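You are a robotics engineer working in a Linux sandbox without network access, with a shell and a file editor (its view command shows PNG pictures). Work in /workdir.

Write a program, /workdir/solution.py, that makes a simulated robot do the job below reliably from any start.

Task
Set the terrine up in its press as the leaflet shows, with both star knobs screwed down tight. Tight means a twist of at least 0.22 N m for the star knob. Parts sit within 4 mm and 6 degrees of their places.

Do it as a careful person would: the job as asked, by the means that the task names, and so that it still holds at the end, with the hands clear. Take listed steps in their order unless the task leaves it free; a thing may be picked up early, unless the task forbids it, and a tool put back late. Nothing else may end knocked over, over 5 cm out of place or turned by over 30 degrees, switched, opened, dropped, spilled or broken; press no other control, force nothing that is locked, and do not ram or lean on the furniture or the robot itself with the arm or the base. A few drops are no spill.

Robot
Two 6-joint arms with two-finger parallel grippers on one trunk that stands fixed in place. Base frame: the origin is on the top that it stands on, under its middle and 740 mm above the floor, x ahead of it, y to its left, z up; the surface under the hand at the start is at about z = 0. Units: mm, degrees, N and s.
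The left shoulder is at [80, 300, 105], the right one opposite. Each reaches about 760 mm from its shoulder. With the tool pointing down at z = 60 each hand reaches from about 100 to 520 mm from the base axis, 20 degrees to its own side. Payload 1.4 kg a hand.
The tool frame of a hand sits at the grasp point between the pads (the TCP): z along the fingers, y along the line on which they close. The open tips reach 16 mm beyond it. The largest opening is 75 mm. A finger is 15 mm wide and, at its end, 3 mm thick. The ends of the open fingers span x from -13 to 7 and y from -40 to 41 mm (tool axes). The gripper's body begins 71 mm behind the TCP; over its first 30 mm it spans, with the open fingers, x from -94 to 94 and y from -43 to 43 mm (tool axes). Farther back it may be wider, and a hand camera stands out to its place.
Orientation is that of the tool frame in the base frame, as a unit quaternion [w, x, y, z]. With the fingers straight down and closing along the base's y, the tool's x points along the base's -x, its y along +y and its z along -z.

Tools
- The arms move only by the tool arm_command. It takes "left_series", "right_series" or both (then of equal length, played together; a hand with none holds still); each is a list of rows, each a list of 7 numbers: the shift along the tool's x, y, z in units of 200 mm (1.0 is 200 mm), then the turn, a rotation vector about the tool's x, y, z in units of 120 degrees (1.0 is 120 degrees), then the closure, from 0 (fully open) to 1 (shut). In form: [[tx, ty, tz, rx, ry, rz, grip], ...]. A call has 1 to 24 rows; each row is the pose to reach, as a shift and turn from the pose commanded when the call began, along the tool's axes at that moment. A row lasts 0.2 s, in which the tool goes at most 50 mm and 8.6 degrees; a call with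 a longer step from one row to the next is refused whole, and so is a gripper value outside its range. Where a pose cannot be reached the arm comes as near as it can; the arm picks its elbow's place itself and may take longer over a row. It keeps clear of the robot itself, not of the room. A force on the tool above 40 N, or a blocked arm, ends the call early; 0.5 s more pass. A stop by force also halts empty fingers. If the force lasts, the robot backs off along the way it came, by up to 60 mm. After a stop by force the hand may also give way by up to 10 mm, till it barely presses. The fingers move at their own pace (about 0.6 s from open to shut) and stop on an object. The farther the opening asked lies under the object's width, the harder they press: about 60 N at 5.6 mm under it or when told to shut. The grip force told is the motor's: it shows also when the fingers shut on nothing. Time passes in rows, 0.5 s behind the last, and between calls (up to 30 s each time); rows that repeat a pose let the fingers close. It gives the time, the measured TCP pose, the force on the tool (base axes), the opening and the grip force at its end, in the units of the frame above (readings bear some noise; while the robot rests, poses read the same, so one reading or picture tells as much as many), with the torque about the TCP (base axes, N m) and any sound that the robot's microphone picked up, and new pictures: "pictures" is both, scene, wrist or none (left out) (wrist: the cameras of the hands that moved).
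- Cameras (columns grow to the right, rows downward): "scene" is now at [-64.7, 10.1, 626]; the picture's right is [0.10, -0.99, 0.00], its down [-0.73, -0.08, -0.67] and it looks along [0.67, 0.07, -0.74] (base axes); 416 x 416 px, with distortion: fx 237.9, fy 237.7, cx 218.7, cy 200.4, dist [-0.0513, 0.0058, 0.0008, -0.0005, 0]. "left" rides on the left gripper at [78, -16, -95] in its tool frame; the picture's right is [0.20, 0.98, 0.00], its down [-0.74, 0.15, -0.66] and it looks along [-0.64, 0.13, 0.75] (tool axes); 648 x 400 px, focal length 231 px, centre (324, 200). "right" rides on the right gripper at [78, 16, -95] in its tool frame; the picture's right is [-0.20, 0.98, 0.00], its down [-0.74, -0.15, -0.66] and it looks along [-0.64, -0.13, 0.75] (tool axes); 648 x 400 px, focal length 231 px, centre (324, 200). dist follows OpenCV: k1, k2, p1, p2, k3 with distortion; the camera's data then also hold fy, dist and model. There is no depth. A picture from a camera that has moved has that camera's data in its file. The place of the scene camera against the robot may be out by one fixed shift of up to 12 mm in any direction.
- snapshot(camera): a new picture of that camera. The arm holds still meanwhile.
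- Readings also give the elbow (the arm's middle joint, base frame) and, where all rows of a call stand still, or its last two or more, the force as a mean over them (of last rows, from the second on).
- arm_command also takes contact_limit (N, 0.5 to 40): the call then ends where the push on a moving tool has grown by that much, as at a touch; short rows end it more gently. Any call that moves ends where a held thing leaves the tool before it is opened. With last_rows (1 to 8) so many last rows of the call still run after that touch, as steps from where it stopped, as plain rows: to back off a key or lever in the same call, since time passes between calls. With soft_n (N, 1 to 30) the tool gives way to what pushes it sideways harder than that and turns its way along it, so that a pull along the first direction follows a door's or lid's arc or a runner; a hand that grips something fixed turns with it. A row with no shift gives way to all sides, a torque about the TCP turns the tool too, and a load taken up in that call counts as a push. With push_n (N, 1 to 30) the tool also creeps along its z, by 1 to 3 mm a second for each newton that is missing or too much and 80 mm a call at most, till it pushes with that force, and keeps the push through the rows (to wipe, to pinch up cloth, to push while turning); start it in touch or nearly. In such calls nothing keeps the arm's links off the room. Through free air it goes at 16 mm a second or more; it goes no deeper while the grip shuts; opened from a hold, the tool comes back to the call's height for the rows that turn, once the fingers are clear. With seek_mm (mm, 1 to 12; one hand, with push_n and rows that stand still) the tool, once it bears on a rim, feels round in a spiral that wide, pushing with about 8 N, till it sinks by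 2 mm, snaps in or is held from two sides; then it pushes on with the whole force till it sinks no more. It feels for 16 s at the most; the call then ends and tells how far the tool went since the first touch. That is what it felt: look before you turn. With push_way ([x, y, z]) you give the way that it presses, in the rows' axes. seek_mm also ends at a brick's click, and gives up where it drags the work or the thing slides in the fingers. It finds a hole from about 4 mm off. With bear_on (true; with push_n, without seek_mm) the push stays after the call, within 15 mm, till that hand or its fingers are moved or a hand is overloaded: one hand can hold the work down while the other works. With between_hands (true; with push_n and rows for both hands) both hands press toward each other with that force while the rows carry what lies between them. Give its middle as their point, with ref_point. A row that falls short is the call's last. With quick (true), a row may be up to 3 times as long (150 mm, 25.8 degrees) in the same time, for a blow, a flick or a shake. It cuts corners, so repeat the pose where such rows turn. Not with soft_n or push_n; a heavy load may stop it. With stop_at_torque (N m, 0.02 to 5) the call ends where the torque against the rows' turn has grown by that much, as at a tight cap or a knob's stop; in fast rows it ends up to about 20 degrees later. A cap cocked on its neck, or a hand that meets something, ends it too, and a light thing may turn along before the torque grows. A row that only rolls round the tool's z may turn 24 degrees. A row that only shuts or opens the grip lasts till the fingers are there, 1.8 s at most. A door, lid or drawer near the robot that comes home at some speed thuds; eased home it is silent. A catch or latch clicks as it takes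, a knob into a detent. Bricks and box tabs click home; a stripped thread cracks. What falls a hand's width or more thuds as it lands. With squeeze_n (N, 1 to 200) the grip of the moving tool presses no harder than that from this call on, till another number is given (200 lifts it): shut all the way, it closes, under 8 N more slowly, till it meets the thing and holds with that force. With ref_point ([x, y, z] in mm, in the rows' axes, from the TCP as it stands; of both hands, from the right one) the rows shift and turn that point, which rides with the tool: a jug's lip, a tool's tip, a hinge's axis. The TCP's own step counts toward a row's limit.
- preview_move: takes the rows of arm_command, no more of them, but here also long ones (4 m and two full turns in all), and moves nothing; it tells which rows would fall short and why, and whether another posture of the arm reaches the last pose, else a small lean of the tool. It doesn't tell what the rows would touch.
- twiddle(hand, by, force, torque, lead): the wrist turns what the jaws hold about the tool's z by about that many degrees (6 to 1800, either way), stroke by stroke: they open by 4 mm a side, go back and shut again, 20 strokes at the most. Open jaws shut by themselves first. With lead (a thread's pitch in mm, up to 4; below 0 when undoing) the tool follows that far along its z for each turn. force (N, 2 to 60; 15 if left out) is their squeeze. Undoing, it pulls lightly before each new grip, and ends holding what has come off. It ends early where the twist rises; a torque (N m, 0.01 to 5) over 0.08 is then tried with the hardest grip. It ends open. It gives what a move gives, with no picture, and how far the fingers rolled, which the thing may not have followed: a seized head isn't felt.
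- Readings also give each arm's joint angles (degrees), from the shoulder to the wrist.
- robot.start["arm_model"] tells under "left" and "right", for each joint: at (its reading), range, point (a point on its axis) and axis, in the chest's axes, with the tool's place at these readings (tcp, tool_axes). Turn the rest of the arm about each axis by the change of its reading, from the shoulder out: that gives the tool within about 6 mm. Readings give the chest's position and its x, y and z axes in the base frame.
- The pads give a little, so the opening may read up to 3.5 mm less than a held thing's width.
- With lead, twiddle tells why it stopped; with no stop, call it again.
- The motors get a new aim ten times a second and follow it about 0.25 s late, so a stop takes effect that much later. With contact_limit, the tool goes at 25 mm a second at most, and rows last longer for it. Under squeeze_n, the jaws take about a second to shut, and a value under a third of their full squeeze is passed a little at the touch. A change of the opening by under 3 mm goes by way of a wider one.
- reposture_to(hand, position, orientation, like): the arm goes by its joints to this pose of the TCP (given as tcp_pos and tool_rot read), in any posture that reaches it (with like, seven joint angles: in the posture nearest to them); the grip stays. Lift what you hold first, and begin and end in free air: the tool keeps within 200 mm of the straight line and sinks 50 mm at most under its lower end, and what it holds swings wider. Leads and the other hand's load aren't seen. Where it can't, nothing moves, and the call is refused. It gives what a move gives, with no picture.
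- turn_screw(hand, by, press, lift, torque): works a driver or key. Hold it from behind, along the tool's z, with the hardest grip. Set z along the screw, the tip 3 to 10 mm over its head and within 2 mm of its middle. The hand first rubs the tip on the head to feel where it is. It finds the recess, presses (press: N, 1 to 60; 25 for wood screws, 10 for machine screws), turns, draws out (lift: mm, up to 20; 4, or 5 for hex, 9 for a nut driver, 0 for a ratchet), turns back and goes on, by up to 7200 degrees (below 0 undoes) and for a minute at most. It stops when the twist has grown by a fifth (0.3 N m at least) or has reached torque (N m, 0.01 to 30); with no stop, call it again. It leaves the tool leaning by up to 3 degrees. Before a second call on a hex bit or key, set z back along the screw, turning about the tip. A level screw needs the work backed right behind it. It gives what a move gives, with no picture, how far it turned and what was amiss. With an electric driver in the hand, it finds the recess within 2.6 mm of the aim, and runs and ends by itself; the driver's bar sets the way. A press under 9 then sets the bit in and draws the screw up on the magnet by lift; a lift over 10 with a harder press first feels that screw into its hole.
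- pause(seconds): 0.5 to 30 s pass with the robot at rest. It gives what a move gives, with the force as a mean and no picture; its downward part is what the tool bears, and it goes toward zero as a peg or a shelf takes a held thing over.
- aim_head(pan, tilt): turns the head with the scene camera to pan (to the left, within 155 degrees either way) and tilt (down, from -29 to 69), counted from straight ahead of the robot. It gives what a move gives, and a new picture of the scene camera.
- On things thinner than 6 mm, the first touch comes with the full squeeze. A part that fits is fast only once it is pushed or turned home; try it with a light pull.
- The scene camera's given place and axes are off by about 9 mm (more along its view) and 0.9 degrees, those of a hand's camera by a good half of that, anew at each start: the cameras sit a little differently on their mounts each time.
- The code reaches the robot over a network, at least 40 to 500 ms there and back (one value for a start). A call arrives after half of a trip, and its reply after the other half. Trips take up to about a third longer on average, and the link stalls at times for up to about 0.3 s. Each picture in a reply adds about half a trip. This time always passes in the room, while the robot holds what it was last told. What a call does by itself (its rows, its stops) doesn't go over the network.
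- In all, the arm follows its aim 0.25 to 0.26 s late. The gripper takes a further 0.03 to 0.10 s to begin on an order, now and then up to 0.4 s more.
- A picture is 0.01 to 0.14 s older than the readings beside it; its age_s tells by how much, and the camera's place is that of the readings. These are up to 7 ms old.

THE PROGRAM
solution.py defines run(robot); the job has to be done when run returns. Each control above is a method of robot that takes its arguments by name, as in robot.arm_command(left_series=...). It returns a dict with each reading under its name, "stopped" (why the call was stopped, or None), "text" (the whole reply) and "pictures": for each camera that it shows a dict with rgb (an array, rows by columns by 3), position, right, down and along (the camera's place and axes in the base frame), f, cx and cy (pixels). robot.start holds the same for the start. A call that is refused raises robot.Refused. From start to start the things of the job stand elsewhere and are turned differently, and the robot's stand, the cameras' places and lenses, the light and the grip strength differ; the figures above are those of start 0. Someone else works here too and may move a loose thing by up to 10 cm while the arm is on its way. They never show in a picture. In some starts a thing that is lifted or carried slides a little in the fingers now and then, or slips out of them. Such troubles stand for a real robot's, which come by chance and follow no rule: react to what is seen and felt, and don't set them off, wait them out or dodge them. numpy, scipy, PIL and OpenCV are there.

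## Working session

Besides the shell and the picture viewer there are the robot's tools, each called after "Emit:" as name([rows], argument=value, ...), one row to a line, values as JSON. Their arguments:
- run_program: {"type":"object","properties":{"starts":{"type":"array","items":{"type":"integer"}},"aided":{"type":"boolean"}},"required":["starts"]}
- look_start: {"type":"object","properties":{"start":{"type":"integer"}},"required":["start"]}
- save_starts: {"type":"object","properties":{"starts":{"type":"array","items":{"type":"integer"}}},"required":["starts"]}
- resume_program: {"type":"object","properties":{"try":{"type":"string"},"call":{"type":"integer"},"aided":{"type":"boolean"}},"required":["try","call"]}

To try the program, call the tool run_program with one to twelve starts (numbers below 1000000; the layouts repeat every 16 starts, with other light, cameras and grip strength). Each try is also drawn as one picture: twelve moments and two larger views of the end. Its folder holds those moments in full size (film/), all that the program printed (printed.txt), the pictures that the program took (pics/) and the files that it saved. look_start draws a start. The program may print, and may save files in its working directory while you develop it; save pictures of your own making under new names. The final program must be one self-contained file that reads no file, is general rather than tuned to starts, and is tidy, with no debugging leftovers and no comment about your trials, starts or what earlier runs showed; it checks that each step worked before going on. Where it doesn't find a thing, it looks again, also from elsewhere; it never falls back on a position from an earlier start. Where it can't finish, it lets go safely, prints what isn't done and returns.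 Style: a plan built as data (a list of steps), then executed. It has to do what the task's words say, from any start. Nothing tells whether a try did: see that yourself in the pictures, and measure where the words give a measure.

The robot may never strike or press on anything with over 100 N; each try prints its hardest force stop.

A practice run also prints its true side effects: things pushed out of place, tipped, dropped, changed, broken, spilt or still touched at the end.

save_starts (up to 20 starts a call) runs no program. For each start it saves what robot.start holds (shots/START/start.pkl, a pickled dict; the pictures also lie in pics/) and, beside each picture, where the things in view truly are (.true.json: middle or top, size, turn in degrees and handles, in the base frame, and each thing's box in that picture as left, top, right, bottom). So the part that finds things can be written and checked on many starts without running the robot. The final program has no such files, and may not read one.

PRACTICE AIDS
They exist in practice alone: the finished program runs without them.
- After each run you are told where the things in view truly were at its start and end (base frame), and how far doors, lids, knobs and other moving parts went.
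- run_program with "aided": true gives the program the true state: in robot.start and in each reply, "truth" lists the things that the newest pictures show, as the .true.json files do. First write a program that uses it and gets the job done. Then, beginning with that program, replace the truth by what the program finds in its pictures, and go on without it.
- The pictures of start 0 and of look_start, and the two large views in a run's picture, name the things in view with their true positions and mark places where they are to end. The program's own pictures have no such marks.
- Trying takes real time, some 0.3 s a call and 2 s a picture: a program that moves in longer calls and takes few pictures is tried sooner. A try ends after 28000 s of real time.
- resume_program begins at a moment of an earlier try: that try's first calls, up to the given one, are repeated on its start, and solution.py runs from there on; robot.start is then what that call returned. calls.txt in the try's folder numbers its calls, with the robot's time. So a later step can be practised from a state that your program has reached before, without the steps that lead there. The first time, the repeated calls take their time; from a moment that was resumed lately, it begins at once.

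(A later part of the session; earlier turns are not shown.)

```bash
cd /workdir; cat src/a_geometry.py src/b_parts.py
```

```text
"""Sets a terrine up in its press: tray, mould, plate, two blocks, bar and two star knobs.

The head camera finds the parts.  The hand cameras measure them against models of their edges, and a
Kalman filter turns these measurements into the places of the parts and the errors of the arms.
Lengths are in mm, angles in degrees, and poses are 4 x 4 matrices in the base frame.
"""
from collections import namedtuple
from contextlib import suppress
from copy import copy, deepcopy
from itertools import product

import cv2
import numpy as np
from scipy import ndimage
from scipy.spatial.transform import Rotation


class Trouble(Exception):
    """An action did not work out; the step may try again."""


# ---------------------------------------------------------------- geometry

X, Y, Z = 0, 1, 2
norm = np.linalg.norm


def frame(rotation, place):
    pose = np.zeros(np.broadcast_shapes(np.shape(rotation)[:-2], np.shape(place)[:-1]) + (4, 4))
    pose[..., :3, :3], pose[..., :3, 3], pose[..., 3, 3] = rotation, place, 1
    return pose


def shift(x=0, y=0, z=0):
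    return frame(np.eye(3), np.stack(np.broadcast_arrays(x, y, z), -1))


def turn(axis, angle):
    pose = np.tile(np.eye(4), np.shape(angle) + (1, 1))
    i, j = (axis + 1) % 3, (axis + 2) % 3
    pose[..., i, i] = pose[..., j, j] = np.cos(np.radians(angle))
    pose[..., j, i] = np.sin(np.radians(angle))
    pose[..., i, j] = -pose[..., j, i]
    return pose


def inv(pose):
    back = np.swapaxes(pose[..., :3, :3], -1, -2)
    return frame(back, -(back @ pose[..., :3, 3:])[..., 0])


def twist(six):
    """The pose that a shift and a rotation vector describe."""
    six = np.asarray(six, float)
    return frame(Rotation.from_rotvec(six[..., 3:], degrees=True).as_matrix(), six[..., :3])


def untwist(pose):
    return np.concatenate([pose[..., :3, 3], Rotation.from_matrix(pose[..., :3, :3]).as_rotvec(degrees=True)], -1)


def put(pose, points):
    return points @ np.swapaxes(pose[..., :3, :3], -1, -2) + pose[..., None, :3, 3]


def scatter(pose, sizes):
    """The covariance, in the axes of a pose, of shifts and turns of these sizes along and about the outer axes."""
    axes = np.kron(np.eye(2), pose[:3, :3].T)
    return (axes * np.square(sizes)) @ axes.T


def yaw_of(pose):
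    return np.degrees(np.arctan2(pose[1, 0], pose[0, 0]))


def tilt_of(pose):
    """How far the z axis of a pose leans from upright."""
    return np.degrees(np.arccos(np.clip(pose[..., 2, 2], -1, 1)))


def upright(pose, height):
    return shift(*pose[:2, 3], height) @ turn(Z, yaw_of(pose))


# ---------------------------------------------------------------- the arms' build

SIDES = {"left": 1, "right": -1}
LOWEST = np.array([-148, -88, 22, -88, 2, -118.0])
HIGHEST = np.array([148, 118, 175, 88, 178, 118.0])
UPPER_ARM, FOREARM, FOREARM_BEND = 264.0, np.hypot(245, 60), np.degrees(np.arctan2(60, 245))
DOWN = turn(Y, 180)
WRIST_TO_TOOL = DOWN @ shift(44, 0, 166.3)
PARKED = np.array([-138, 15, 72, 85, 90, 0.0])
READY = np.array([0, -5, 72, 85, 90, 0.0])
STIFFNESS = np.array([1.4, 1.4, 1.4, 0.17, 0.17, 0.17])  # N m per degree


def shoulder(side):
    return shift(60, 300 * side, 105)


def lens(side):
    """The hand camera's place in the tool frame, by design."""
    axes = [[0.2029 * side, -0.7386, -0.643], [0.9792, 0.1523 * side, 0.1336 * side], [0, -0.6567, 0.7541]]
    return frame(Rotation.from_matrix(axes).as_matrix(), [77.9, -16.1 * side, -95])


def links(side, q):
    """The frames of forearm, wrist and tool at the joint angles q."""
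    upper = shoulder(side) @ turn(Z, -side * q[..., 0]) @ shift(20) @ turn(Y, q[..., 1])
    forearm = upper @ shift(z=UPPER_ARM) @ turn(Y, q[..., 2] - 90)
    wrist = forearm @ shift(245, 0, 60) @ turn(Y, q[..., 3] - 90) @ shift(z=-74)
    return forearm, wrist, wrist @ turn(X, side * (q[..., 4] - 90)) @ turn(Z, side * q[..., 5]) @ WRIST_TO_TOOL


def forward(side, q):
    return links(side, q)[2]


def backward(side, tool):
    """The joint angles for a tool pose; out of reach, they break the joints' limits."""
    wrist = inv(shoulder(side)) @ tool @ inv(WRIST_TO_TOOL)
    swing = np.degrees(np.arctan2(wrist[..., 1, 3], wrist[..., 0, 3]))
    wrist = turn(Z, -swing) @ wrist
    pitch = np.arctan2(wrist[..., 0, 2], wrist[..., 2, 2])
    lean = np.degrees(np.arcsin(np.clip(-wrist[..., 1, 2], -1, 1)))
    roll = np.degrees(np.arctan2(wrist[..., 1, 0], wrist[..., 1, 1]))
    out, up = wrist[..., 0, 3] - 20 + 74 * np.sin(pitch), wrist[..., 2, 3] + 74 * np.cos(pitch)
    span = np.hypot(out, up)
    rise = np.arccos(np.clip((UPPER_ARM ** 2 + span ** 2 - FOREARM ** 2) / (2 * UPPER_ARM * span), -1, 1))
    bend = np.arccos(np.clip((span ** 2 - UPPER_ARM ** 2 - FOREARM ** 2) / (2 * UPPER_ARM * FOREARM), -1, 1))
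    lift, elbow = np.degrees(np.arctan2(out, up) - rise), np.degrees(bend) + FOREARM_BEND
    return np.stack([-side * swing, lift, elbow, np.degrees(pitch) + 180 - lift - elbow,
                     90 + side * lean, side * roll], -1)


def outreach(q):
    """How far the wrist is from the arm's upright axis."""
    out = 20 + UPPER_ARM * np.sin(np.radians(q[..., 1])) - 74 * np.sin(np.radians(q[..., 1:4].sum(-1) - 180))
    return out + FOREARM * np.sin(np.radians(q[..., 1] + q[..., 2] - FOREARM_BEND))


def leeway(q):
    """Degrees left to the nearest limit; a wrist close to the arm's own axis counts as one."""
    return np.minimum(np.minimum(q - LOWEST, HIGHEST - q).min(-1), (outreach(q) - 70) / 5)


def deadband(q):
    """How far friction keeps each joint behind its aim; the shoulder's grows with its burden."""
    return np.array([0.22, 0.1 + 0.0017 * outreach(q), 0.55, 0.5, 0.48, 0.4])


# Outlines of the left hand's shut fingers as its camera sees them; the right hand is their mirror image.
FINGER_OUTLINES = (
    (-1, [(-61.44, -3.62, -49.2), (-16.78, -0.47, 0.65), (-2.16, -0.04, 13.51), (6.47, -0.35, 15.39),
          (6.66, -2.75, 15.73), (7.05, -7.51, -12.07), (6.92, -25.25, -54.24), (6.75, -25.31, -62.06),
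          (-41.59, -24.98, -62.1)]),
    (1, [(5.3, 24.22, -68.56), (6.12, 23.55, -49.12), (6.78, 7.37, -11.61), (6.94, 2.64, 15.53),
         (5.63, 0.37, 16.02), (-6.98, -0.14, 12.63), (-50.03, 2.18, -36.74), (7.97, -35.47, -64.38),
         (-13.44, -35.88, -65.01)]))
FINGER_HULLS = (
    np.array([(7, 0, 16), (7, 3, 16), (-2, 0, 15), (-8, 0, 12), (-18, 0, 0), (7, 7.5, -12), (-30, 7, -14)]),
    np.array([(7, 0, -12), (7, 7.5, -12), (-30, 0, -14), (7, 0, -70), (7, 26, -54), (7, 26, -70), (-62, 0, -50),
              (-94, 0, -62), (-94, 26, -70)]))
PALM_HULL = np.array(list(product((-94, 8), (-48, 48), (-64, -95))))
FINGER_TIP = np.array([[7, 0, 16], [-2, 0, 15], [-8, 0, 11.5], [-17, 0, 0.5]])
FINGER_BALLS = np.array([
    (5, 1.5, 14, 2), (-1, 1.5, 13, 2), (-7, 2, 9, 2), (4, 2.5, 5, 3), (-5, 2.5, 1, 3), (-14, 2.5, -1, 3),
    (2, 4, -10, 5), (-11, 4, -11, 5), (-23, 4, -13, 5), (0, 7, -26, 8), (-17, 7, -27, 8), (-34, 6, -28, 7),
    (-3, 12, -46, 13), (-26, 12, -47, 13), (-50, 10, -49, 11), (-70, 10, -57, 11), (-86, 10, -64, 10)])
HAND_BALLS = np.array([(x, y, -83, 17) for x in (-82, -57, -32, -8) for y in (-31, 0, 31)]
                      + [(-44, 0, z, 33) for z in (-112, -140, -170)]
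                      + [(90, -18, -111, 24), (58, -12, -116, 16), (30, -6, -121, 16), (2, 0, -126, 16)])
WRIST_BALLS = np.array([(0, 0, 0, 40), (0, 0, 74, 42), (68, 0, 0, 40), (40, 0, 50, 35)])
FOREARM_BALLS = np.array([(x, 0, 60, 38) for x in (50, 100, 150, 200)] + [(0, 0, 0, 50)])
BALL = np.array([way / norm(way) for way in product((-1, 0, 1), repeat=3) if any(way)])
FINE = 4.0  # balls round what is placed finely, the fingers and their load, count as so much smaller


def hand_balls(side, opening):
    fingers = [(FINGER_BALLS + (0, opening / 2, 0, -FINE)) * (1, s, 1, 1) for s in (-1, 1)]
    return np.vstack(fingers + [HAND_BALLS * (1, side, 1, 1)])


# ---------------------------------------------------------------- models of the parts

LIGHT, DARK, BLUE, ORANGE, METAL, COOL = range(6)  # what an edge has on its inner side
ALWAYS, FAR, NEAR = 0, -1, 1  # the side of a part on which an edge shows


def outline(a, b, r, x=0.0, step=2.5):
    """Points round a rounded rectangle of half sizes a, b, counter-clockwise and evenly spaced."""
    angles = np.radians(np.linspace(0, 90, 12) + np.arange(0, 360, 90)[:, None])
    centres = np.array([(1, 1), (-1, 1), (-1, -1), (1, -1)]) * (a - r, b - r) + (x, 0)
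    loop = (centres[:, None] + r * np.stack([np.cos(angles), np.sin(angles)], -1)).reshape(-1, 2)
    loop = np.vstack([loop, loop[:1]])
    way = np.r_[0, np.cumsum(norm(np.diff(loop, axis=0), axis=1))]
    marks = np.linspace(0, way[-1], max(16, int(way[-1] / step)), endpoint=False)
    return np.stack([np.interp(marks, way, loop[:, 0]), np.interp(marks, way, loop[:, 1])], -1)


def circle(r, x=0.0):
    return outline(r, r, r, x, 2.0)


def rod(a, b, r, low, high, contrast, x=0.0, y=0.0):
    return outline(a, b, r, x, 0.5) + (0, y), low, high, contrast


def prism(a, b, r, low, high, x=0.0, y=0.0):
    """An upright prism on a rounded rectangle."""
    return x, y, a, b, r, low, high


def walls(a, b, thick, high):
    return ([prism(a, thick / 2, 1, 0, high, y=s * (b - thick / 2)) for s in (-1, 1)]
            + [prism(thick / 2, b, 1, 0, high, x=s * (a - thick / 2)) for s in (-1, 1)])


class Shape:
    """The solid prisms of a part and the edges that a camera sees of it.

    loops: (points, height, contrast, side), where reversed points bound a hole.
    rods: upright prisms that show their two flanks.
    """

    def __init__(self, prisms, loops, rods=()):
        self.prisms, self.rods = np.array(prisms, float), rods
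        self.height = self.prisms[:, 6].max()
        self.half = (abs(self.prisms[:, :2]) + self.prisms[:, 2:4]).max(0)
        loops_in_space = [np.c_[xy, np.full(len(xy), z)] for xy, z, _, _ in loops]
        self.points = np.vstack(loops_in_space)
        self.runs = np.vstack([(np.roll(loop, -1, 0) - np.roll(loop, 1, 0)) / 2 for loop in loops_in_space])
        self.contrasts, self.sides = (np.concatenate([np.full(len(loop[0]), loop[k]) for loop in loops])
                                      for k in (2, 3))
        self.corners = np.array([(x + i * a * k, y + j * b * k, z) for x, y, a, b, r, *heights in prisms
                                 for k in [1 - 0.3 * r / max(a, b)]
                                 for i in (-1, 1) for j in (-1, 1) for z in heights])

    def edges(self, eye):
        """Points on the edges seen from the eye, the stretch that each stands for, and their contrasts."""
        facing = np.sign((np.cross(self.runs, (0, 0, 1)) * (eye - self.points)).sum(1))
        shown = (self.sides == ALWAYS) | (self.sides == facing)
        found = [(self.points[shown], self.runs[shown], self.contrasts[shown])]
        for ring, low, high, contrast in self.rods:
            count = int((high - low) / 2.5)
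            heights = low + (high - low) * (np.arange(count) + 0.5) / count
            sight = (ring - eye[:2]) @ (1, 1j)
            bearings = np.angle(sight / sight.mean())
            for s in ENDS if np.ptp(bearings) < 3 else ():
                found.append((np.c_[np.tile(ring[(s * bearings).argmin()], (count, 1)), heights],
                              np.tile((0, 0, s * (high - low) / count), (count, 1)), np.full(count, contrast)))
        points, runs, contrasts = map(np.concatenate, zip(*found))
        outline_only = np.isin(contrasts, (DARK, BLUE))[:, None]
        shown = ~self.hides(eye, points + (points - eye) * outline_only, -0.7 - 0.09 * self.prisms[:, 4:5])
        return points[shown], runs[shown], contrasts[shown]

    def hides(self, eye, points, grow=0.8):
        """Which points lie behind the part, when it is grown by so much."""
        x, y, a, b, r, low, high = self.prisms.T
        root = np.sqrt(0.5)
        axes = np.array([(1, 0, 0), (0, 1, 0), (root, root, 0), (root, -root, 0), (0, 0, 1)])
        slant = (a + b - 2 * r) * root + r
        half = np.c_[a, b, slant, slant, (high - low) / 2] + grow
        middle = (np.c_[x, y, (low + high) / 2] - eye) @ axes.T
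        pace = 1 / ((points - eye) @ axes.T + 1e-9)[:, None]
        enter, leave = middle * pace - half * abs(pace), middle * pace + half * abs(pace)
        return (np.maximum(enter.max(-1), 0) < np.minimum(leave.min(-1), 1)).any(1)

    def distance(self, points):
        x, y, a, b, r, low, high = self.prisms.T
        u, v = abs(points[..., :1] - x) - (a - r), abs(points[..., 1:2] - y) - (b - r)
        flat = np.hypot(np.maximum(u, 0), np.maximum(v, 0)) + np.minimum(np.maximum(u, v), 0) - r
        tall = abs(points[..., 2:] - (low + high) / 2) - (high - low) / 2
        return (np.hypot(np.maximum(flat, 0), np.maximum(tall, 0)) + np.minimum(np.maximum(flat, tall), 0)).min(-1)

    def balls(self):
        """Balls that fill the underside of the part, for when it is carried."""
        r = min(7, self.height / 2)
        spots = [np.linspace(r - half, half - r, 1 + int(np.ceil((half - r) / 10))) for half in self.half]
        return np.array([(x, y, r, r) for x in spots[0] for y in spots[1]])


STUD_X, STUD_TOP, RING_X = 118.1, 133.7, 48.0
ENDS = (-1, 1)
STAR = np.array([(18.9 + 2.37 * np.cos(5 * a)) * np.array([np.cos(a), np.sin(a)])
                 for a in np.radians(np.arange(0, 360, 6))])
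LOBES = 14.7 * np.array([(np.cos(a), np.sin(a)) for a in np.radians(np.arange(0, 360, 72))])
CARD, CARD_SLOPE = outline(215, 76.5, 1, step=6), np.sqrt(3)  # a leaflet leans back on its struts

SHAPES = {
    "press": Shape(
        [prism(135, 58, 1, 0, 10)]
        + [prism(r, r, r, low, high, s * STUD_X) for s in ENDS for r, low, high in ((7, 10, 110), (4, 110, STUD_TOP))],
        [(outline(135, 57.75, 1), 10, METAL, ALWAYS)]
        + [(circle(r, s * STUD_X), z, METAL, FAR) for s in ENDS for r, z in ((7, 110.2), (3.8, STUD_TOP))],
        [rod(r, r, r, low, high, METAL, s * STUD_X)
         for s in ENDS for r, low, high in ((7, 10, 110), (3.8, 110, STUD_TOP))]),
    "tray": Shape(
        [prism(95, 42.5, 8, 0, 3)] + walls(92, 42.5, 2.5, 20)[:2] + walls(95, 39.5, 2.5, 20)[2:],
        [(outline(95, 42.4, 8), 20, LIGHT, ALWAYS), (outline(92.3, 40, 5.8)[::-1], 20.3, LIGHT, ALWAYS)]),
    "mould": Shape(
        [prism(80, 27.7, 5, 0, 45)] + walls(78.5, 27.7, 3.5, 60)[:2] + walls(80, 26, 3.5, 60)[2:],
        [(outline(80, 27.65, 4.9), 60, ORANGE, FAR), (outline(76.95, 24.05, 2)[::-1], 59.3, ORANGE, FAR),
         (outline(79.3, 27, 4.9), 0, ORANGE, NEAR)]),
    "plate": Shape(
        [prism(75.5, 23.5, 2, 0, 9), prism(18, 7, 1.5, 9, 36)]
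        + [prism(17.4, 17.4, 17.4, 9, 17.2, s * RING_X) for s in ENDS],
        [(outline(75.2, 23.3, 2), 9, LIGHT, NEAR), (outline(75.2, 23.3, 2), 9, METAL, FAR),
         (outline(75.1, 23.1, 2), 2.6, METAL, NEAR), (outline(17.5, 6.65, 1.5), 35.9, METAL, FAR)]
        + [(ring, 17.3, LIGHT, side) for s in ENDS for ring, side in (
            (circle(17.35, s * RING_X), ALWAYS), (circle(14.5, s * RING_X)[::-1], FAR),
            (circle(15, s * RING_X)[::-1], NEAR))],
        [rod(75.2, 23.3, 2, 3, 9, METAL), rod(17.5, 6.65, 1.5, 9, 35, METAL)]),
    "block": Shape(
        [prism(12.2, 12.2, 12.2, 0, 40)],
        [(circle(11.7), 39.9, BLUE, FAR), (circle(12.17), 0.6, BLUE, NEAR)], [rod(12.15, 12.15, 12.15, 2, 36, BLUE)]),
    "bar": Shape(
        [prism(133, 14, 5, 0, 12)],
        [(outline(133, 14, 5), 11.9, METAL, ALWAYS)]
        + [(circle(4.25, s * STUD_X)[::-1], 11.7, METAL, ALWAYS) for s in ENDS]),
    "knob": Shape(
        [prism(16, 16, 16, 11, 23.7), prism(11.1, 11.1, 11.1, 0, 11)]
        + [prism(6.5, 6.5, 6.5, 11, 23.7, x, y) for x, y in LOBES],
        [(STAR, 23.7, DARK, FAR), (STAR, 11, DARK, NEAR), (circle(11.1), -0.3, DARK, NEAR),
         (circle(5.25)[::-1], 23.7, LIGHT, ALWAYS)],
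        [rod(11.1, 11.1, 11.1, 0, 11, DARK)] + [rod(6.5, 6.5, 6.5, 11, 23.7, DARK, x, y) for x, y in LOBES]),
    "leaflet": Shape(
        [prism(215, (190 - y) / 2, 1, 0, y * CARD_SLOPE, y=(190 + y) / 2 - 20) for y in np.linspace(13, 153, 12)],
        [(CARD + (0, 56.5), (CARD[:, 1] + 76.5) * CARD_SLOPE, LIGHT, ALWAYS)]),
}


class Fingers:
    """The silhouette of a hand's fingers, to be fitted like a Shape."""

    def __init__(self, side, width):
        points, runs = [], []
        for finger, corners in FINGER_OUTLINES:
            corners = (np.array(corners) + (0, finger * width / 2, 0)) * (1, side, 1)
            for start, end in zip(corners, corners[1:]):
                shares = np.linspace(0.15, 0.85, 2 + int(norm(end - start) / 3))[:, None]
                points.append(start + (end - start) * shares)
                runs.append(np.tile(side * (end - start) / len(shares), (len(shares), 1)))
        self.points, self.runs = np.vstack(points), np.vstack(runs)

    def edges(self, eye):
        return self.points, self.runs, np.full(len(self.points), DARK)


def in_sight(eye, points, solids):
    """Which points none of the solids, each a shape and its pose, hides from the eye."""
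    shown = np.ones(len(points), bool)
    for shape, pose in solids:
        shown[shown] = ~shape.hides(put(inv(pose), eye[None])[0], put(inv(pose), points[shown]))
    return shown


class Stack:
    """Solids that rest on each other, to be fitted like one Shape."""

    def __init__(self, solids):
        self.solids = solids

    def edges(self, eye):
        found = []
        for i, (shape, pose) in enumerate(self.solids):
            points, runs, contrasts = shape.edges(put(inv(pose), eye[None])[0])
            points, runs = put(pose, points), runs @ pose[:3, :3].T
            shown = in_sight(eye, points, self.solids[:i] + self.solids[i + 1:])
            found.append((points[shown], runs[shown], contrasts[shown]))
        return map(np.concatenate, zip(*found))
```

```bash
cd /workdir; cat src/c_vision.py src/d_belief.py
```

```text
# ---------------------------------------------------------------- pictures

RANDOM = np.random.default_rng(0)
# How each contrast mixes red, green and blue, in pictures scaled so that the table's wood is (1, 1, 1).
MIXES = np.array([(0, 0, 0.7), (-0.55, -0.45, 0), (-0.72, -0.3, 0.33), (1.6, -1.6, 0), (0.33, 0.33, 0.33),
                  (-0.5, 0, 0.5)], np.float32)
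FAINT = 0.035  # the slope per pixel at which an edge counts half
SWELL = 0.5  # pixels by which a picture may show things too large or small
Fit = namedtuple("Fit", "offset information support length")


def wood_colour(rgb):
    """The commonest warm colour of a picture."""
    image = cv2.GaussianBlur(rgb.astype(np.float32), (0, 0), 1) + 4
    red, yellow = np.log(image[..., 0] / image[..., 1]), np.log(image[..., 1] / image[..., 2])
    warm = (red + yellow > 0.33) & (red + yellow < 1.2) & (image[..., 0] > 70) & (red > 0) & (yellow > 0)
    counts, marks, _ = np.histogram2d(red[warm], yellow[warm], 60, [[0, 0.9], [0, 0.9]])
    i, j = np.unravel_index(cv2.GaussianBlur(counts, (0, 0), 1.5).argmax(), counts.shape)
    return np.median(image[warm & (abs(red - marks[i]) < 0.07) & (abs(yellow - marks[j]) < 0.12)], 0)


def ramp(value, none, full):
    return np.clip((value - none) / (full - none), 0, 1)


def likeness(colours, tint):
    """How far colours, taken against the wood, are grey or white (LIGHT), DARK, BLUE or ORANGE."""
    red, green, blue = np.moveaxis(np.log(colours + 0.03), -1, 0)
    cool, bright = blue - red, colours.mean(-1)
    if tint == LIGHT:
        grey = ramp(cool, 0.1, 0.26) * ramp(cool, 0.85, 0.6) * ramp(2 * green - red - blue, 0.4, 0.2)
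        return grey * ramp(bright, 0.3, 0.5)
    if tint == DARK:
        return ramp(bright, 0.55, 0.3) * ramp(cool, 1.2, 0.7)
    if tint == BLUE:
        return ramp(cool, 0.5, 0.85) * ramp(blue - green, 0.15, 0.35)
    return ramp(red - green, 0.08, 0.22)


def pick(image, pixels):
    pixels = pixels.astype(np.float32)
    return cv2.remap(image, pixels[..., 0], pixels[..., 1], cv2.INTER_LINEAR, borderMode=cv2.BORDER_REPLICATE)


class Picture:
    """One camera picture, with its colours taken against the table's wood."""

    def __init__(self, data, wood):
        self.data, self.size = data, np.array(data["rgb"].shape[1::-1])
        axes = np.array([data["right"], data["down"], data["along"]], float).T
        self.pose = frame(Rotation.from_matrix(axes).as_matrix(), data["position"])
        self.image = cv2.GaussianBlur((data["rgb"] / wood).astype(np.float32), (0, 0), 0.6)
        self.covered = np.zeros(self.image.shape[:2], np.uint8)
        self.fields, self.joints = {}, None

    def project(self, points):
        """Pixels of points given in the camera's frame."""
        data, depth = self.data, np.maximum(points[..., 2], 5)
        x, y = np.clip(points[..., 0] / depth, -2, 2), np.clip(points[..., 1] / depth, -2, 2)
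        if data.get("dist") is not None:
            k1, k2, p1, p2, k3 = data["dist"][:5]
            r = x * x + y * y
            swell = 1 + r * (k1 + r * (k2 + r * k3))
            x, y = (x * swell + 2 * p1 * x * y + p2 * (r + 2 * x * x),
                    y * swell + 2 * p2 * x * y + p1 * (r + 2 * y * y))
        return np.stack([data["f"] * x + data["cx"], data.get("fy", data["f"]) * y + data["cy"]], -1) - 0.5

    def index(self, pixels):
        pixels = np.clip(pixels + 0.5, 0, self.size - 1).astype(int)
        return pixels[..., 1], pixels[..., 0]

    def shows(self, pixels):
        return ((pixels > 2) & (pixels < self.size - 3)).all(-1) & (self.covered[self.index(pixels)] == 0)

    def cover(self, points, margin):
        """Takes the hull of some points out of the picture."""
        hull = cv2.convexHull(self.project(points).round().astype(np.int32))
        cv2.fillConvexPoly(self.covered, hull, 1)
        cv2.polylines(self.covered, [hull], True, 1, 2 * margin)

    def field(self, contrast, blur):
        """Blurred directions of one contrast's edges, as complex numbers; for metal the angle is doubled."""
        if (contrast, blur) not in self.fields:
            level = cv2.GaussianBlur(self.image.mean(2), (0, 0), 2) + 0.2
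            slopes = []
            for mix in MIXES[[METAL, COOL] if contrast == METAL else [contrast]]:
                mixed = self.image @ mix
                slopes.append((cv2.Sobel(mixed, -1, 1, 0) + 1j * cv2.Sobel(mixed, -1, 0, 1)) / (-8 * level))
            power = sum(abs(slope) ** 2 for slope in slopes)
            field = sum(slope ** 2 for slope in slopes) if contrast == METAL else slopes[0] * np.sqrt(power)
            field = field / (power + (1.5 * FAINT) ** 2) * (self.covered == 0)
            self.fields[contrast, blur] = (cv2.GaussianBlur(field.real, (0, 0), blur)
                                           + 1j * cv2.GaussianBlur(field.imag, (0, 0), blur))
        return self.fields[contrast, blur]

    def edges_near(self, pixels, outward, contrasts, reach):
        """For each model point: how far out the likeliest edge lies, and how clear it is."""
        steps = np.arange(-reach - 1, reach + 1.1, 0.5)
        line = pixels[:, None] + outward[:, None] * steps[:, None]
        along = (outward[:, ::-1] * (1, -1))[:, None]
        colours = sum(pick(self.image, line + k * along) for k in (-1, 0, 1)) / 3
        drop = (colours[:, :-2] - colours[:, 2:]) / (colours.mean((1, 2), keepdims=True) + 0.2)
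        slope = np.where((contrasts == METAL)[:, None], np.hypot(drop @ MIXES[METAL], drop @ MIXES[COOL]),
                         np.maximum((drop * MIXES[contrasts][:, None]).sum(2), 0))
        before, here, after = slope[:, :-2], slope[:, 1:-1], slope[:, 2:]
        places = steps[2:-2] + np.clip((before - after) / np.minimum(before - 2 * here + after, -1e-9) / 4, -0.3, 0.3)
        clear = (here >= before) * (here > after) * here ** 2 / (here ** 2 + FAINT ** 2)
        clear = clear * np.minimum(here / 0.15, 1) ** 0.3 * np.exp(-(places / (0.4 * reach)) ** 2 / 2)
        inside = colours[contrasts == BLUE][:, np.maximum(np.arange(len(steps) - 4) - 4, 0)]
        clear[contrasts == BLUE] *= ramp(inside[..., 2] / (inside[..., 0] + 0.01), 1.3, 1.7)
        best = np.arange(len(pixels)), clear.argmax(1)
        return places[best], clear[best]


class Sighting:
    """Fits a shape to one picture.  seen is its expected pose before the camera and spread the covariance
    of that pose in its own axes; others lists the (shape, pose before the camera) that may hide it."""

    def __init__(self, picture, shape, seen, spread, others=()):
        self.picture, self.shape, self.seen, self.spread, self.others = picture, shape, seen, spread, others

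    def visible(self, offset):
        """The edge points in view: their places, pixels, outward normals, lengths in pixels and contrasts."""
        pose = self.seen @ twist(offset)
        points, runs, contrasts = self.shape.edges(inv(pose)[:3, 3])
        before = put(pose, points)
        pixels = self.picture.project(before)
        keep = (before[:, 2] > 30) & self.picture.shows(pixels)
        keep[keep] = in_sight(np.zeros(3), before[keep], self.others)
        points, pixels = points[keep], pixels[keep]
        along = self.picture.project(put(pose, points + runs[keep] / 10)) - pixels
        lengths = norm(along, axis=1) + 1e-9
        return points, pixels, along[:, ::-1] * (-1, 1) / lengths[:, None], lengths * 10, contrasts[keep]

    def guesses(self):
        """Offsets to start from: where the pose is uncertain, the best of many random ones."""
        points, pixels, outward, lengths, contrasts = self.visible(np.zeros(6))
        if len(points) < 8:
            return [], 0
        few = slice(None, None, 1 + len(points) // 120)
        points, pixels, normals, contrasts = points[few], pixels[few], outward[few] @ (1, 1j), contrasts[few]
        root = np.linalg.cholesky(self.spread)

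        def project(offsets):
            return self.picture.project(put(self.seen @ twist(offsets), points))

        stray = np.sqrt(((project(root.T) - pixels) ** 2).sum(0).mean())
        best, scale = np.zeros((1, 6)), 1.3
        while stray * scale > 1.2:
            blur = float(np.clip(round(stray * scale / 4), 1, 5))
            count = int(np.clip(400 * stray * scale, 1000, 6000))
            draws = best[RANDOM.integers(len(best), size=count)] + RANDOM.normal(size=(count, 6)) * scale
            rows, columns = self.picture.index(project(draws @ root.T))
            score = np.zeros(count)
            for contrast in set(contrasts):
                some = contrasts == contrast
                wanted = np.conj(normals[some] ** (2 if contrast == METAL else 1))
                found = self.picture.field(contrast, blur)[rows[:, some], columns[:, some]]
                score += np.maximum((found * wanted).real, 0) @ lengths[few][some]
            score *= np.exp(-0.006 * (draws ** 2).sum(1))
            best, scale = draws[np.argsort(-score)[:25]], scale / 3.5
        starts = []
        for offset in np.r_[best @ root.T]:
            if len(starts) < 3 and all(abs(project(offset) - project(start)).max() > 2 for start in starts):
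                starts.append(offset)
        return starts + [np.zeros(6)] * bool(1 < stray < 6), stray

    def refine(self, offset):
        """Moves the shape onto the edges nearby, which may all seem a little swollen or shrunk.

        The support is the share of its edges that are found; ends and sides count alike, however long they are.
        """
        prior, state = np.diag(np.full(7, 1 / SWELL ** 2)), np.r_[offset, 0]
        prior[:6, :6] = np.linalg.inv(self.spread)
        for reach in (5, 4, 3, 2.5, 2, 2):
            points, pixels, outward, lengths, contrasts = self.visible(state[:6])
            if len(points) < 8:
                return None
            misses, clear = self.picture.edges_near(pixels + outward * state[6], outward, contrasts, reach)
            nudged = self.picture.project(put(self.seen @ twist(state[:6] + np.eye(6) * 0.01), points))
            slopes = np.vstack([((nudged - pixels) * outward).sum(2) / 0.01, np.ones(len(points))])
            weighted = slopes * (clear * lengths / 4)
            known = weighted @ slopes.T
            state = state + np.linalg.solve(known + prior, weighted @ misses - prior @ state)
        information = known[:6, :6] - np.outer(known[6, :6], known[6, :6]) / (known + prior)[6, 6]
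        shares = lengths * slopes[:2] ** 2 / ((slopes[:2] ** 2).sum(0) + 1e-9) + 10 * lengths / lengths.sum()
        return Fit(state[:6], information, np.mean(shares @ clear / shares.sum(1)), lengths.sum())

    def fit(self):
        fits = [fit for fit in map(self.refine, self.guesses()[0]) if fit]
        prior = np.linalg.inv(self.spread)
        return max(fits, key=lambda fit: fit.support - 0.004 * fit.offset @ prior @ fit.offset, default=None)


# ---------------------------------------------------------------- what the robot believes

NO_CHANGE = np.zeros(144)  # room for the whole state of the filter
FIT_ERROR = np.array([0.2, 0.2, 0.25, 0.15, 0.15, 0.08])
STACK_ERROR = 4 * FIT_ERROR
ON_TABLE = np.array([1, 1, 0.02, 0.02, 0.02, 0.6])
LEAST_SUPPORT, NO_SUPPORT = 0.4, 0.27  # the shares of its edges that show a thing to be there, or not


class Thing:
    """A part.  Its pose is in the frame of its carrier: a hand, the press or, with none, the base."""

    def __init__(self, belief, kind):
        self.kind, self.shape, self.part = kind, SHAPES.get(kind), PARTS.get(kind)
        self.pose, self.carrier, self.found, self.support, self.riders = np.eye(4), None, False, 0, []
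        self.slot = belief.enlist(self, np.ones(6))

    @property
    def held(self):
        return isinstance(self.carrier, Arm)

    @property
    def known(self):
        return self.found and (not isinstance(self.carrier, Thing) or self.carrier.known)

    def correct(self, change):
        self.pose = self.pose @ twist(change)

    def forget(self):
        """Keeps only where it was last believed to be."""
        self.pose, self.carrier, self.found = self.place(), None, False

    def place(self, change=NO_CHANGE):
        pose = self.pose @ twist(change[..., self.slot])
        return self.carrier.place(change) @ pose if self.carrier else pose

    def scatter(self, sizes):
        """The covariance, in its own axes, of shifts and turns along and about its carrier's axes."""
        if not self.held:
            return scatter(self.pose, sizes)
        axes = untwist(inv(self.pose) @ twist(np.eye(6) * 0.01) @ self.pose).T * 100
        return (axes * np.square(sizes)) @ axes.T


class Forecast:
    """What is expected of a pose that is a function of the filter's state, and how surely."""

    def __init__(self, belief, function, error=FIT_ERROR):
        self.belief, self.function, self.pose, self.error = belief, function, function(NO_CHANGE), error
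        self.slopes = untwist(inv(self.pose) @ function(np.eye(len(belief.covariance)) * 0.01)).T * 100

    def spread(self):
        return self.slopes @ self.belief.covariance @ self.slopes.T + np.diag(self.error ** 2)

    def learn(self, offset, information):
        """Takes in a measurement, given by the offset that is likeliest with it and by its information."""
        cross, spread = self.belief.covariance @ self.slopes.T, self.spread()
        gain, change = cross @ np.linalg.inv(spread), np.zeros(len(cross))
        for _ in range(3):
            change += gain @ (offset - untwist(inv(self.pose) @ self.function(change)))
        drop = cross @ information @ np.linalg.solve(np.eye(6) + spread @ information, cross.T)
        self.belief.covariance -= (drop + drop.T) / 2
        for member in self.belief.members:
            member.correct(change[member.slot])


class Belief:
    """A Kalman filter over the errors of the cameras and arms and the poses of the things."""

    def __init__(self):
        self.members, self.covariance = [], np.zeros((0, 0))

    def enlist(self, member, sizes):
        first = len(self.covariance)
        self.members.append(member)
        self.covariance = np.pad(self.covariance, (0, len(sizes)))
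        self.covariance[first:, first:] = np.diag(sizes ** 2)
        return np.arange(first, len(self.covariance))

    def backup(self):
        return deepcopy((self.covariance, [{name: value for name, value in vars(member).items()
                                            if name in ("errors", "pose")} for member in self.members]))

    def restore(self, backup):
        self.covariance, estimates = deepcopy(backup)
        for member, estimate in zip(self.members, estimates):
            vars(member).update(estimate)

    def fade(self, slot, keep, sizes):
        self.covariance[slot] *= keep
        self.covariance[:, slot] *= keep
        self.covariance[slot, slot] += (1 - keep ** 2) * np.square(sizes)

    def doubt(self, thing, sizes):
        """Allows that a thing has moved on its carrier."""
        self.covariance[np.ix_(thing.slot, thing.slot)] += thing.scatter(sizes)

    def assume(self, thing, pose, sizes, carrier=None):
        thing.pose, thing.carrier, thing.found = pose, carrier, True
        self.fade(thing.slot, 0, 0.01)
        self.doubt(thing, sizes)

    def hand_over(self, thing, carrier, sizes):
        """Gives a thing, where it is, to another carrier."""
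        forecast = Forecast(self, lambda change: inv(carrier.place(change)) @ thing.place(change)
                            if carrier else thing.place(change))
        self.covariance[thing.slot] = forecast.slopes @ self.covariance
        self.covariance[:, thing.slot] = self.covariance @ forecast.slopes.T
        thing.pose, thing.carrier = forecast.pose, carrier
        self.doubt(thing, sizes)

    def constrain(self, thing, pose, sizes):
        """Learns that a thing has a pose on its carrier, give or take the sizes."""
        forecast = Forecast(self, lambda change: thing.pose @ twist(change[..., thing.slot]))
        spread, slack = forecast.spread(), thing.scatter(sizes)
        forecast.learn(spread @ np.linalg.solve(spread + slack, untwist(inv(thing.pose) @ pose)), np.linalg.inv(slack))

    def observe(self, eye, picture, thing, others=(), drifts=(), least=LEAST_SUPPORT):
        """Measures a thing in a picture; it may have drifted in one of the given ways.

        Tells whether it is there, or None if the picture leaves that open.  A thing with riders is first
        fitted together with them, lest their edges be taken for its own.
        """
        def measure(shape, hiding, drifts, error):
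            forecast = Forecast(self, lambda change: inv(eye.camera(picture, change)) @ thing.place(change), error)
            hiding = [(other.shape, forecast.pose @ inv(thing.place()) @ other.place()) for other in hiding]

            def fit_after(drift):
                return Sighting(picture, shape, forecast.pose, forecast.spread() + thing.scatter(drift), hiding).fit()

            drift = np.zeros(6)
            fit = fit_after(drift)
            if not fit or fit.length < 20:
                return NO_SUPPORT
            for sizes in drifts:
                moved = fit.support < 0.85 and fit_after(sizes)
                if moved and moved.length > 0.7 * fit.length and moved.support > max(fit.support, 0.45) + 0.1:
                    fit, drift = moved, sizes
            if fit.support > least:
                self.doubt(thing, drift)
                forecast.learn(fit.offset, fit.information)
            return fit.support

        if thing.riders:
            stack = Stack([(thing.shape, np.eye(4))] + [(rider.shape, rider.pose) for rider in thing.riders])
            rest = [other for other in others if other not in thing.riders]
            thing.support = measure(stack, rest, drifts, STACK_ERROR)
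            if thing.support > least:
                measure(thing.shape, others, (), FIT_ERROR)
        else:
            thing.support = measure(thing.shape, others, drifts, FIT_ERROR)
        return True if thing.support > least else False if thing.support < NO_SUPPORT else None
```

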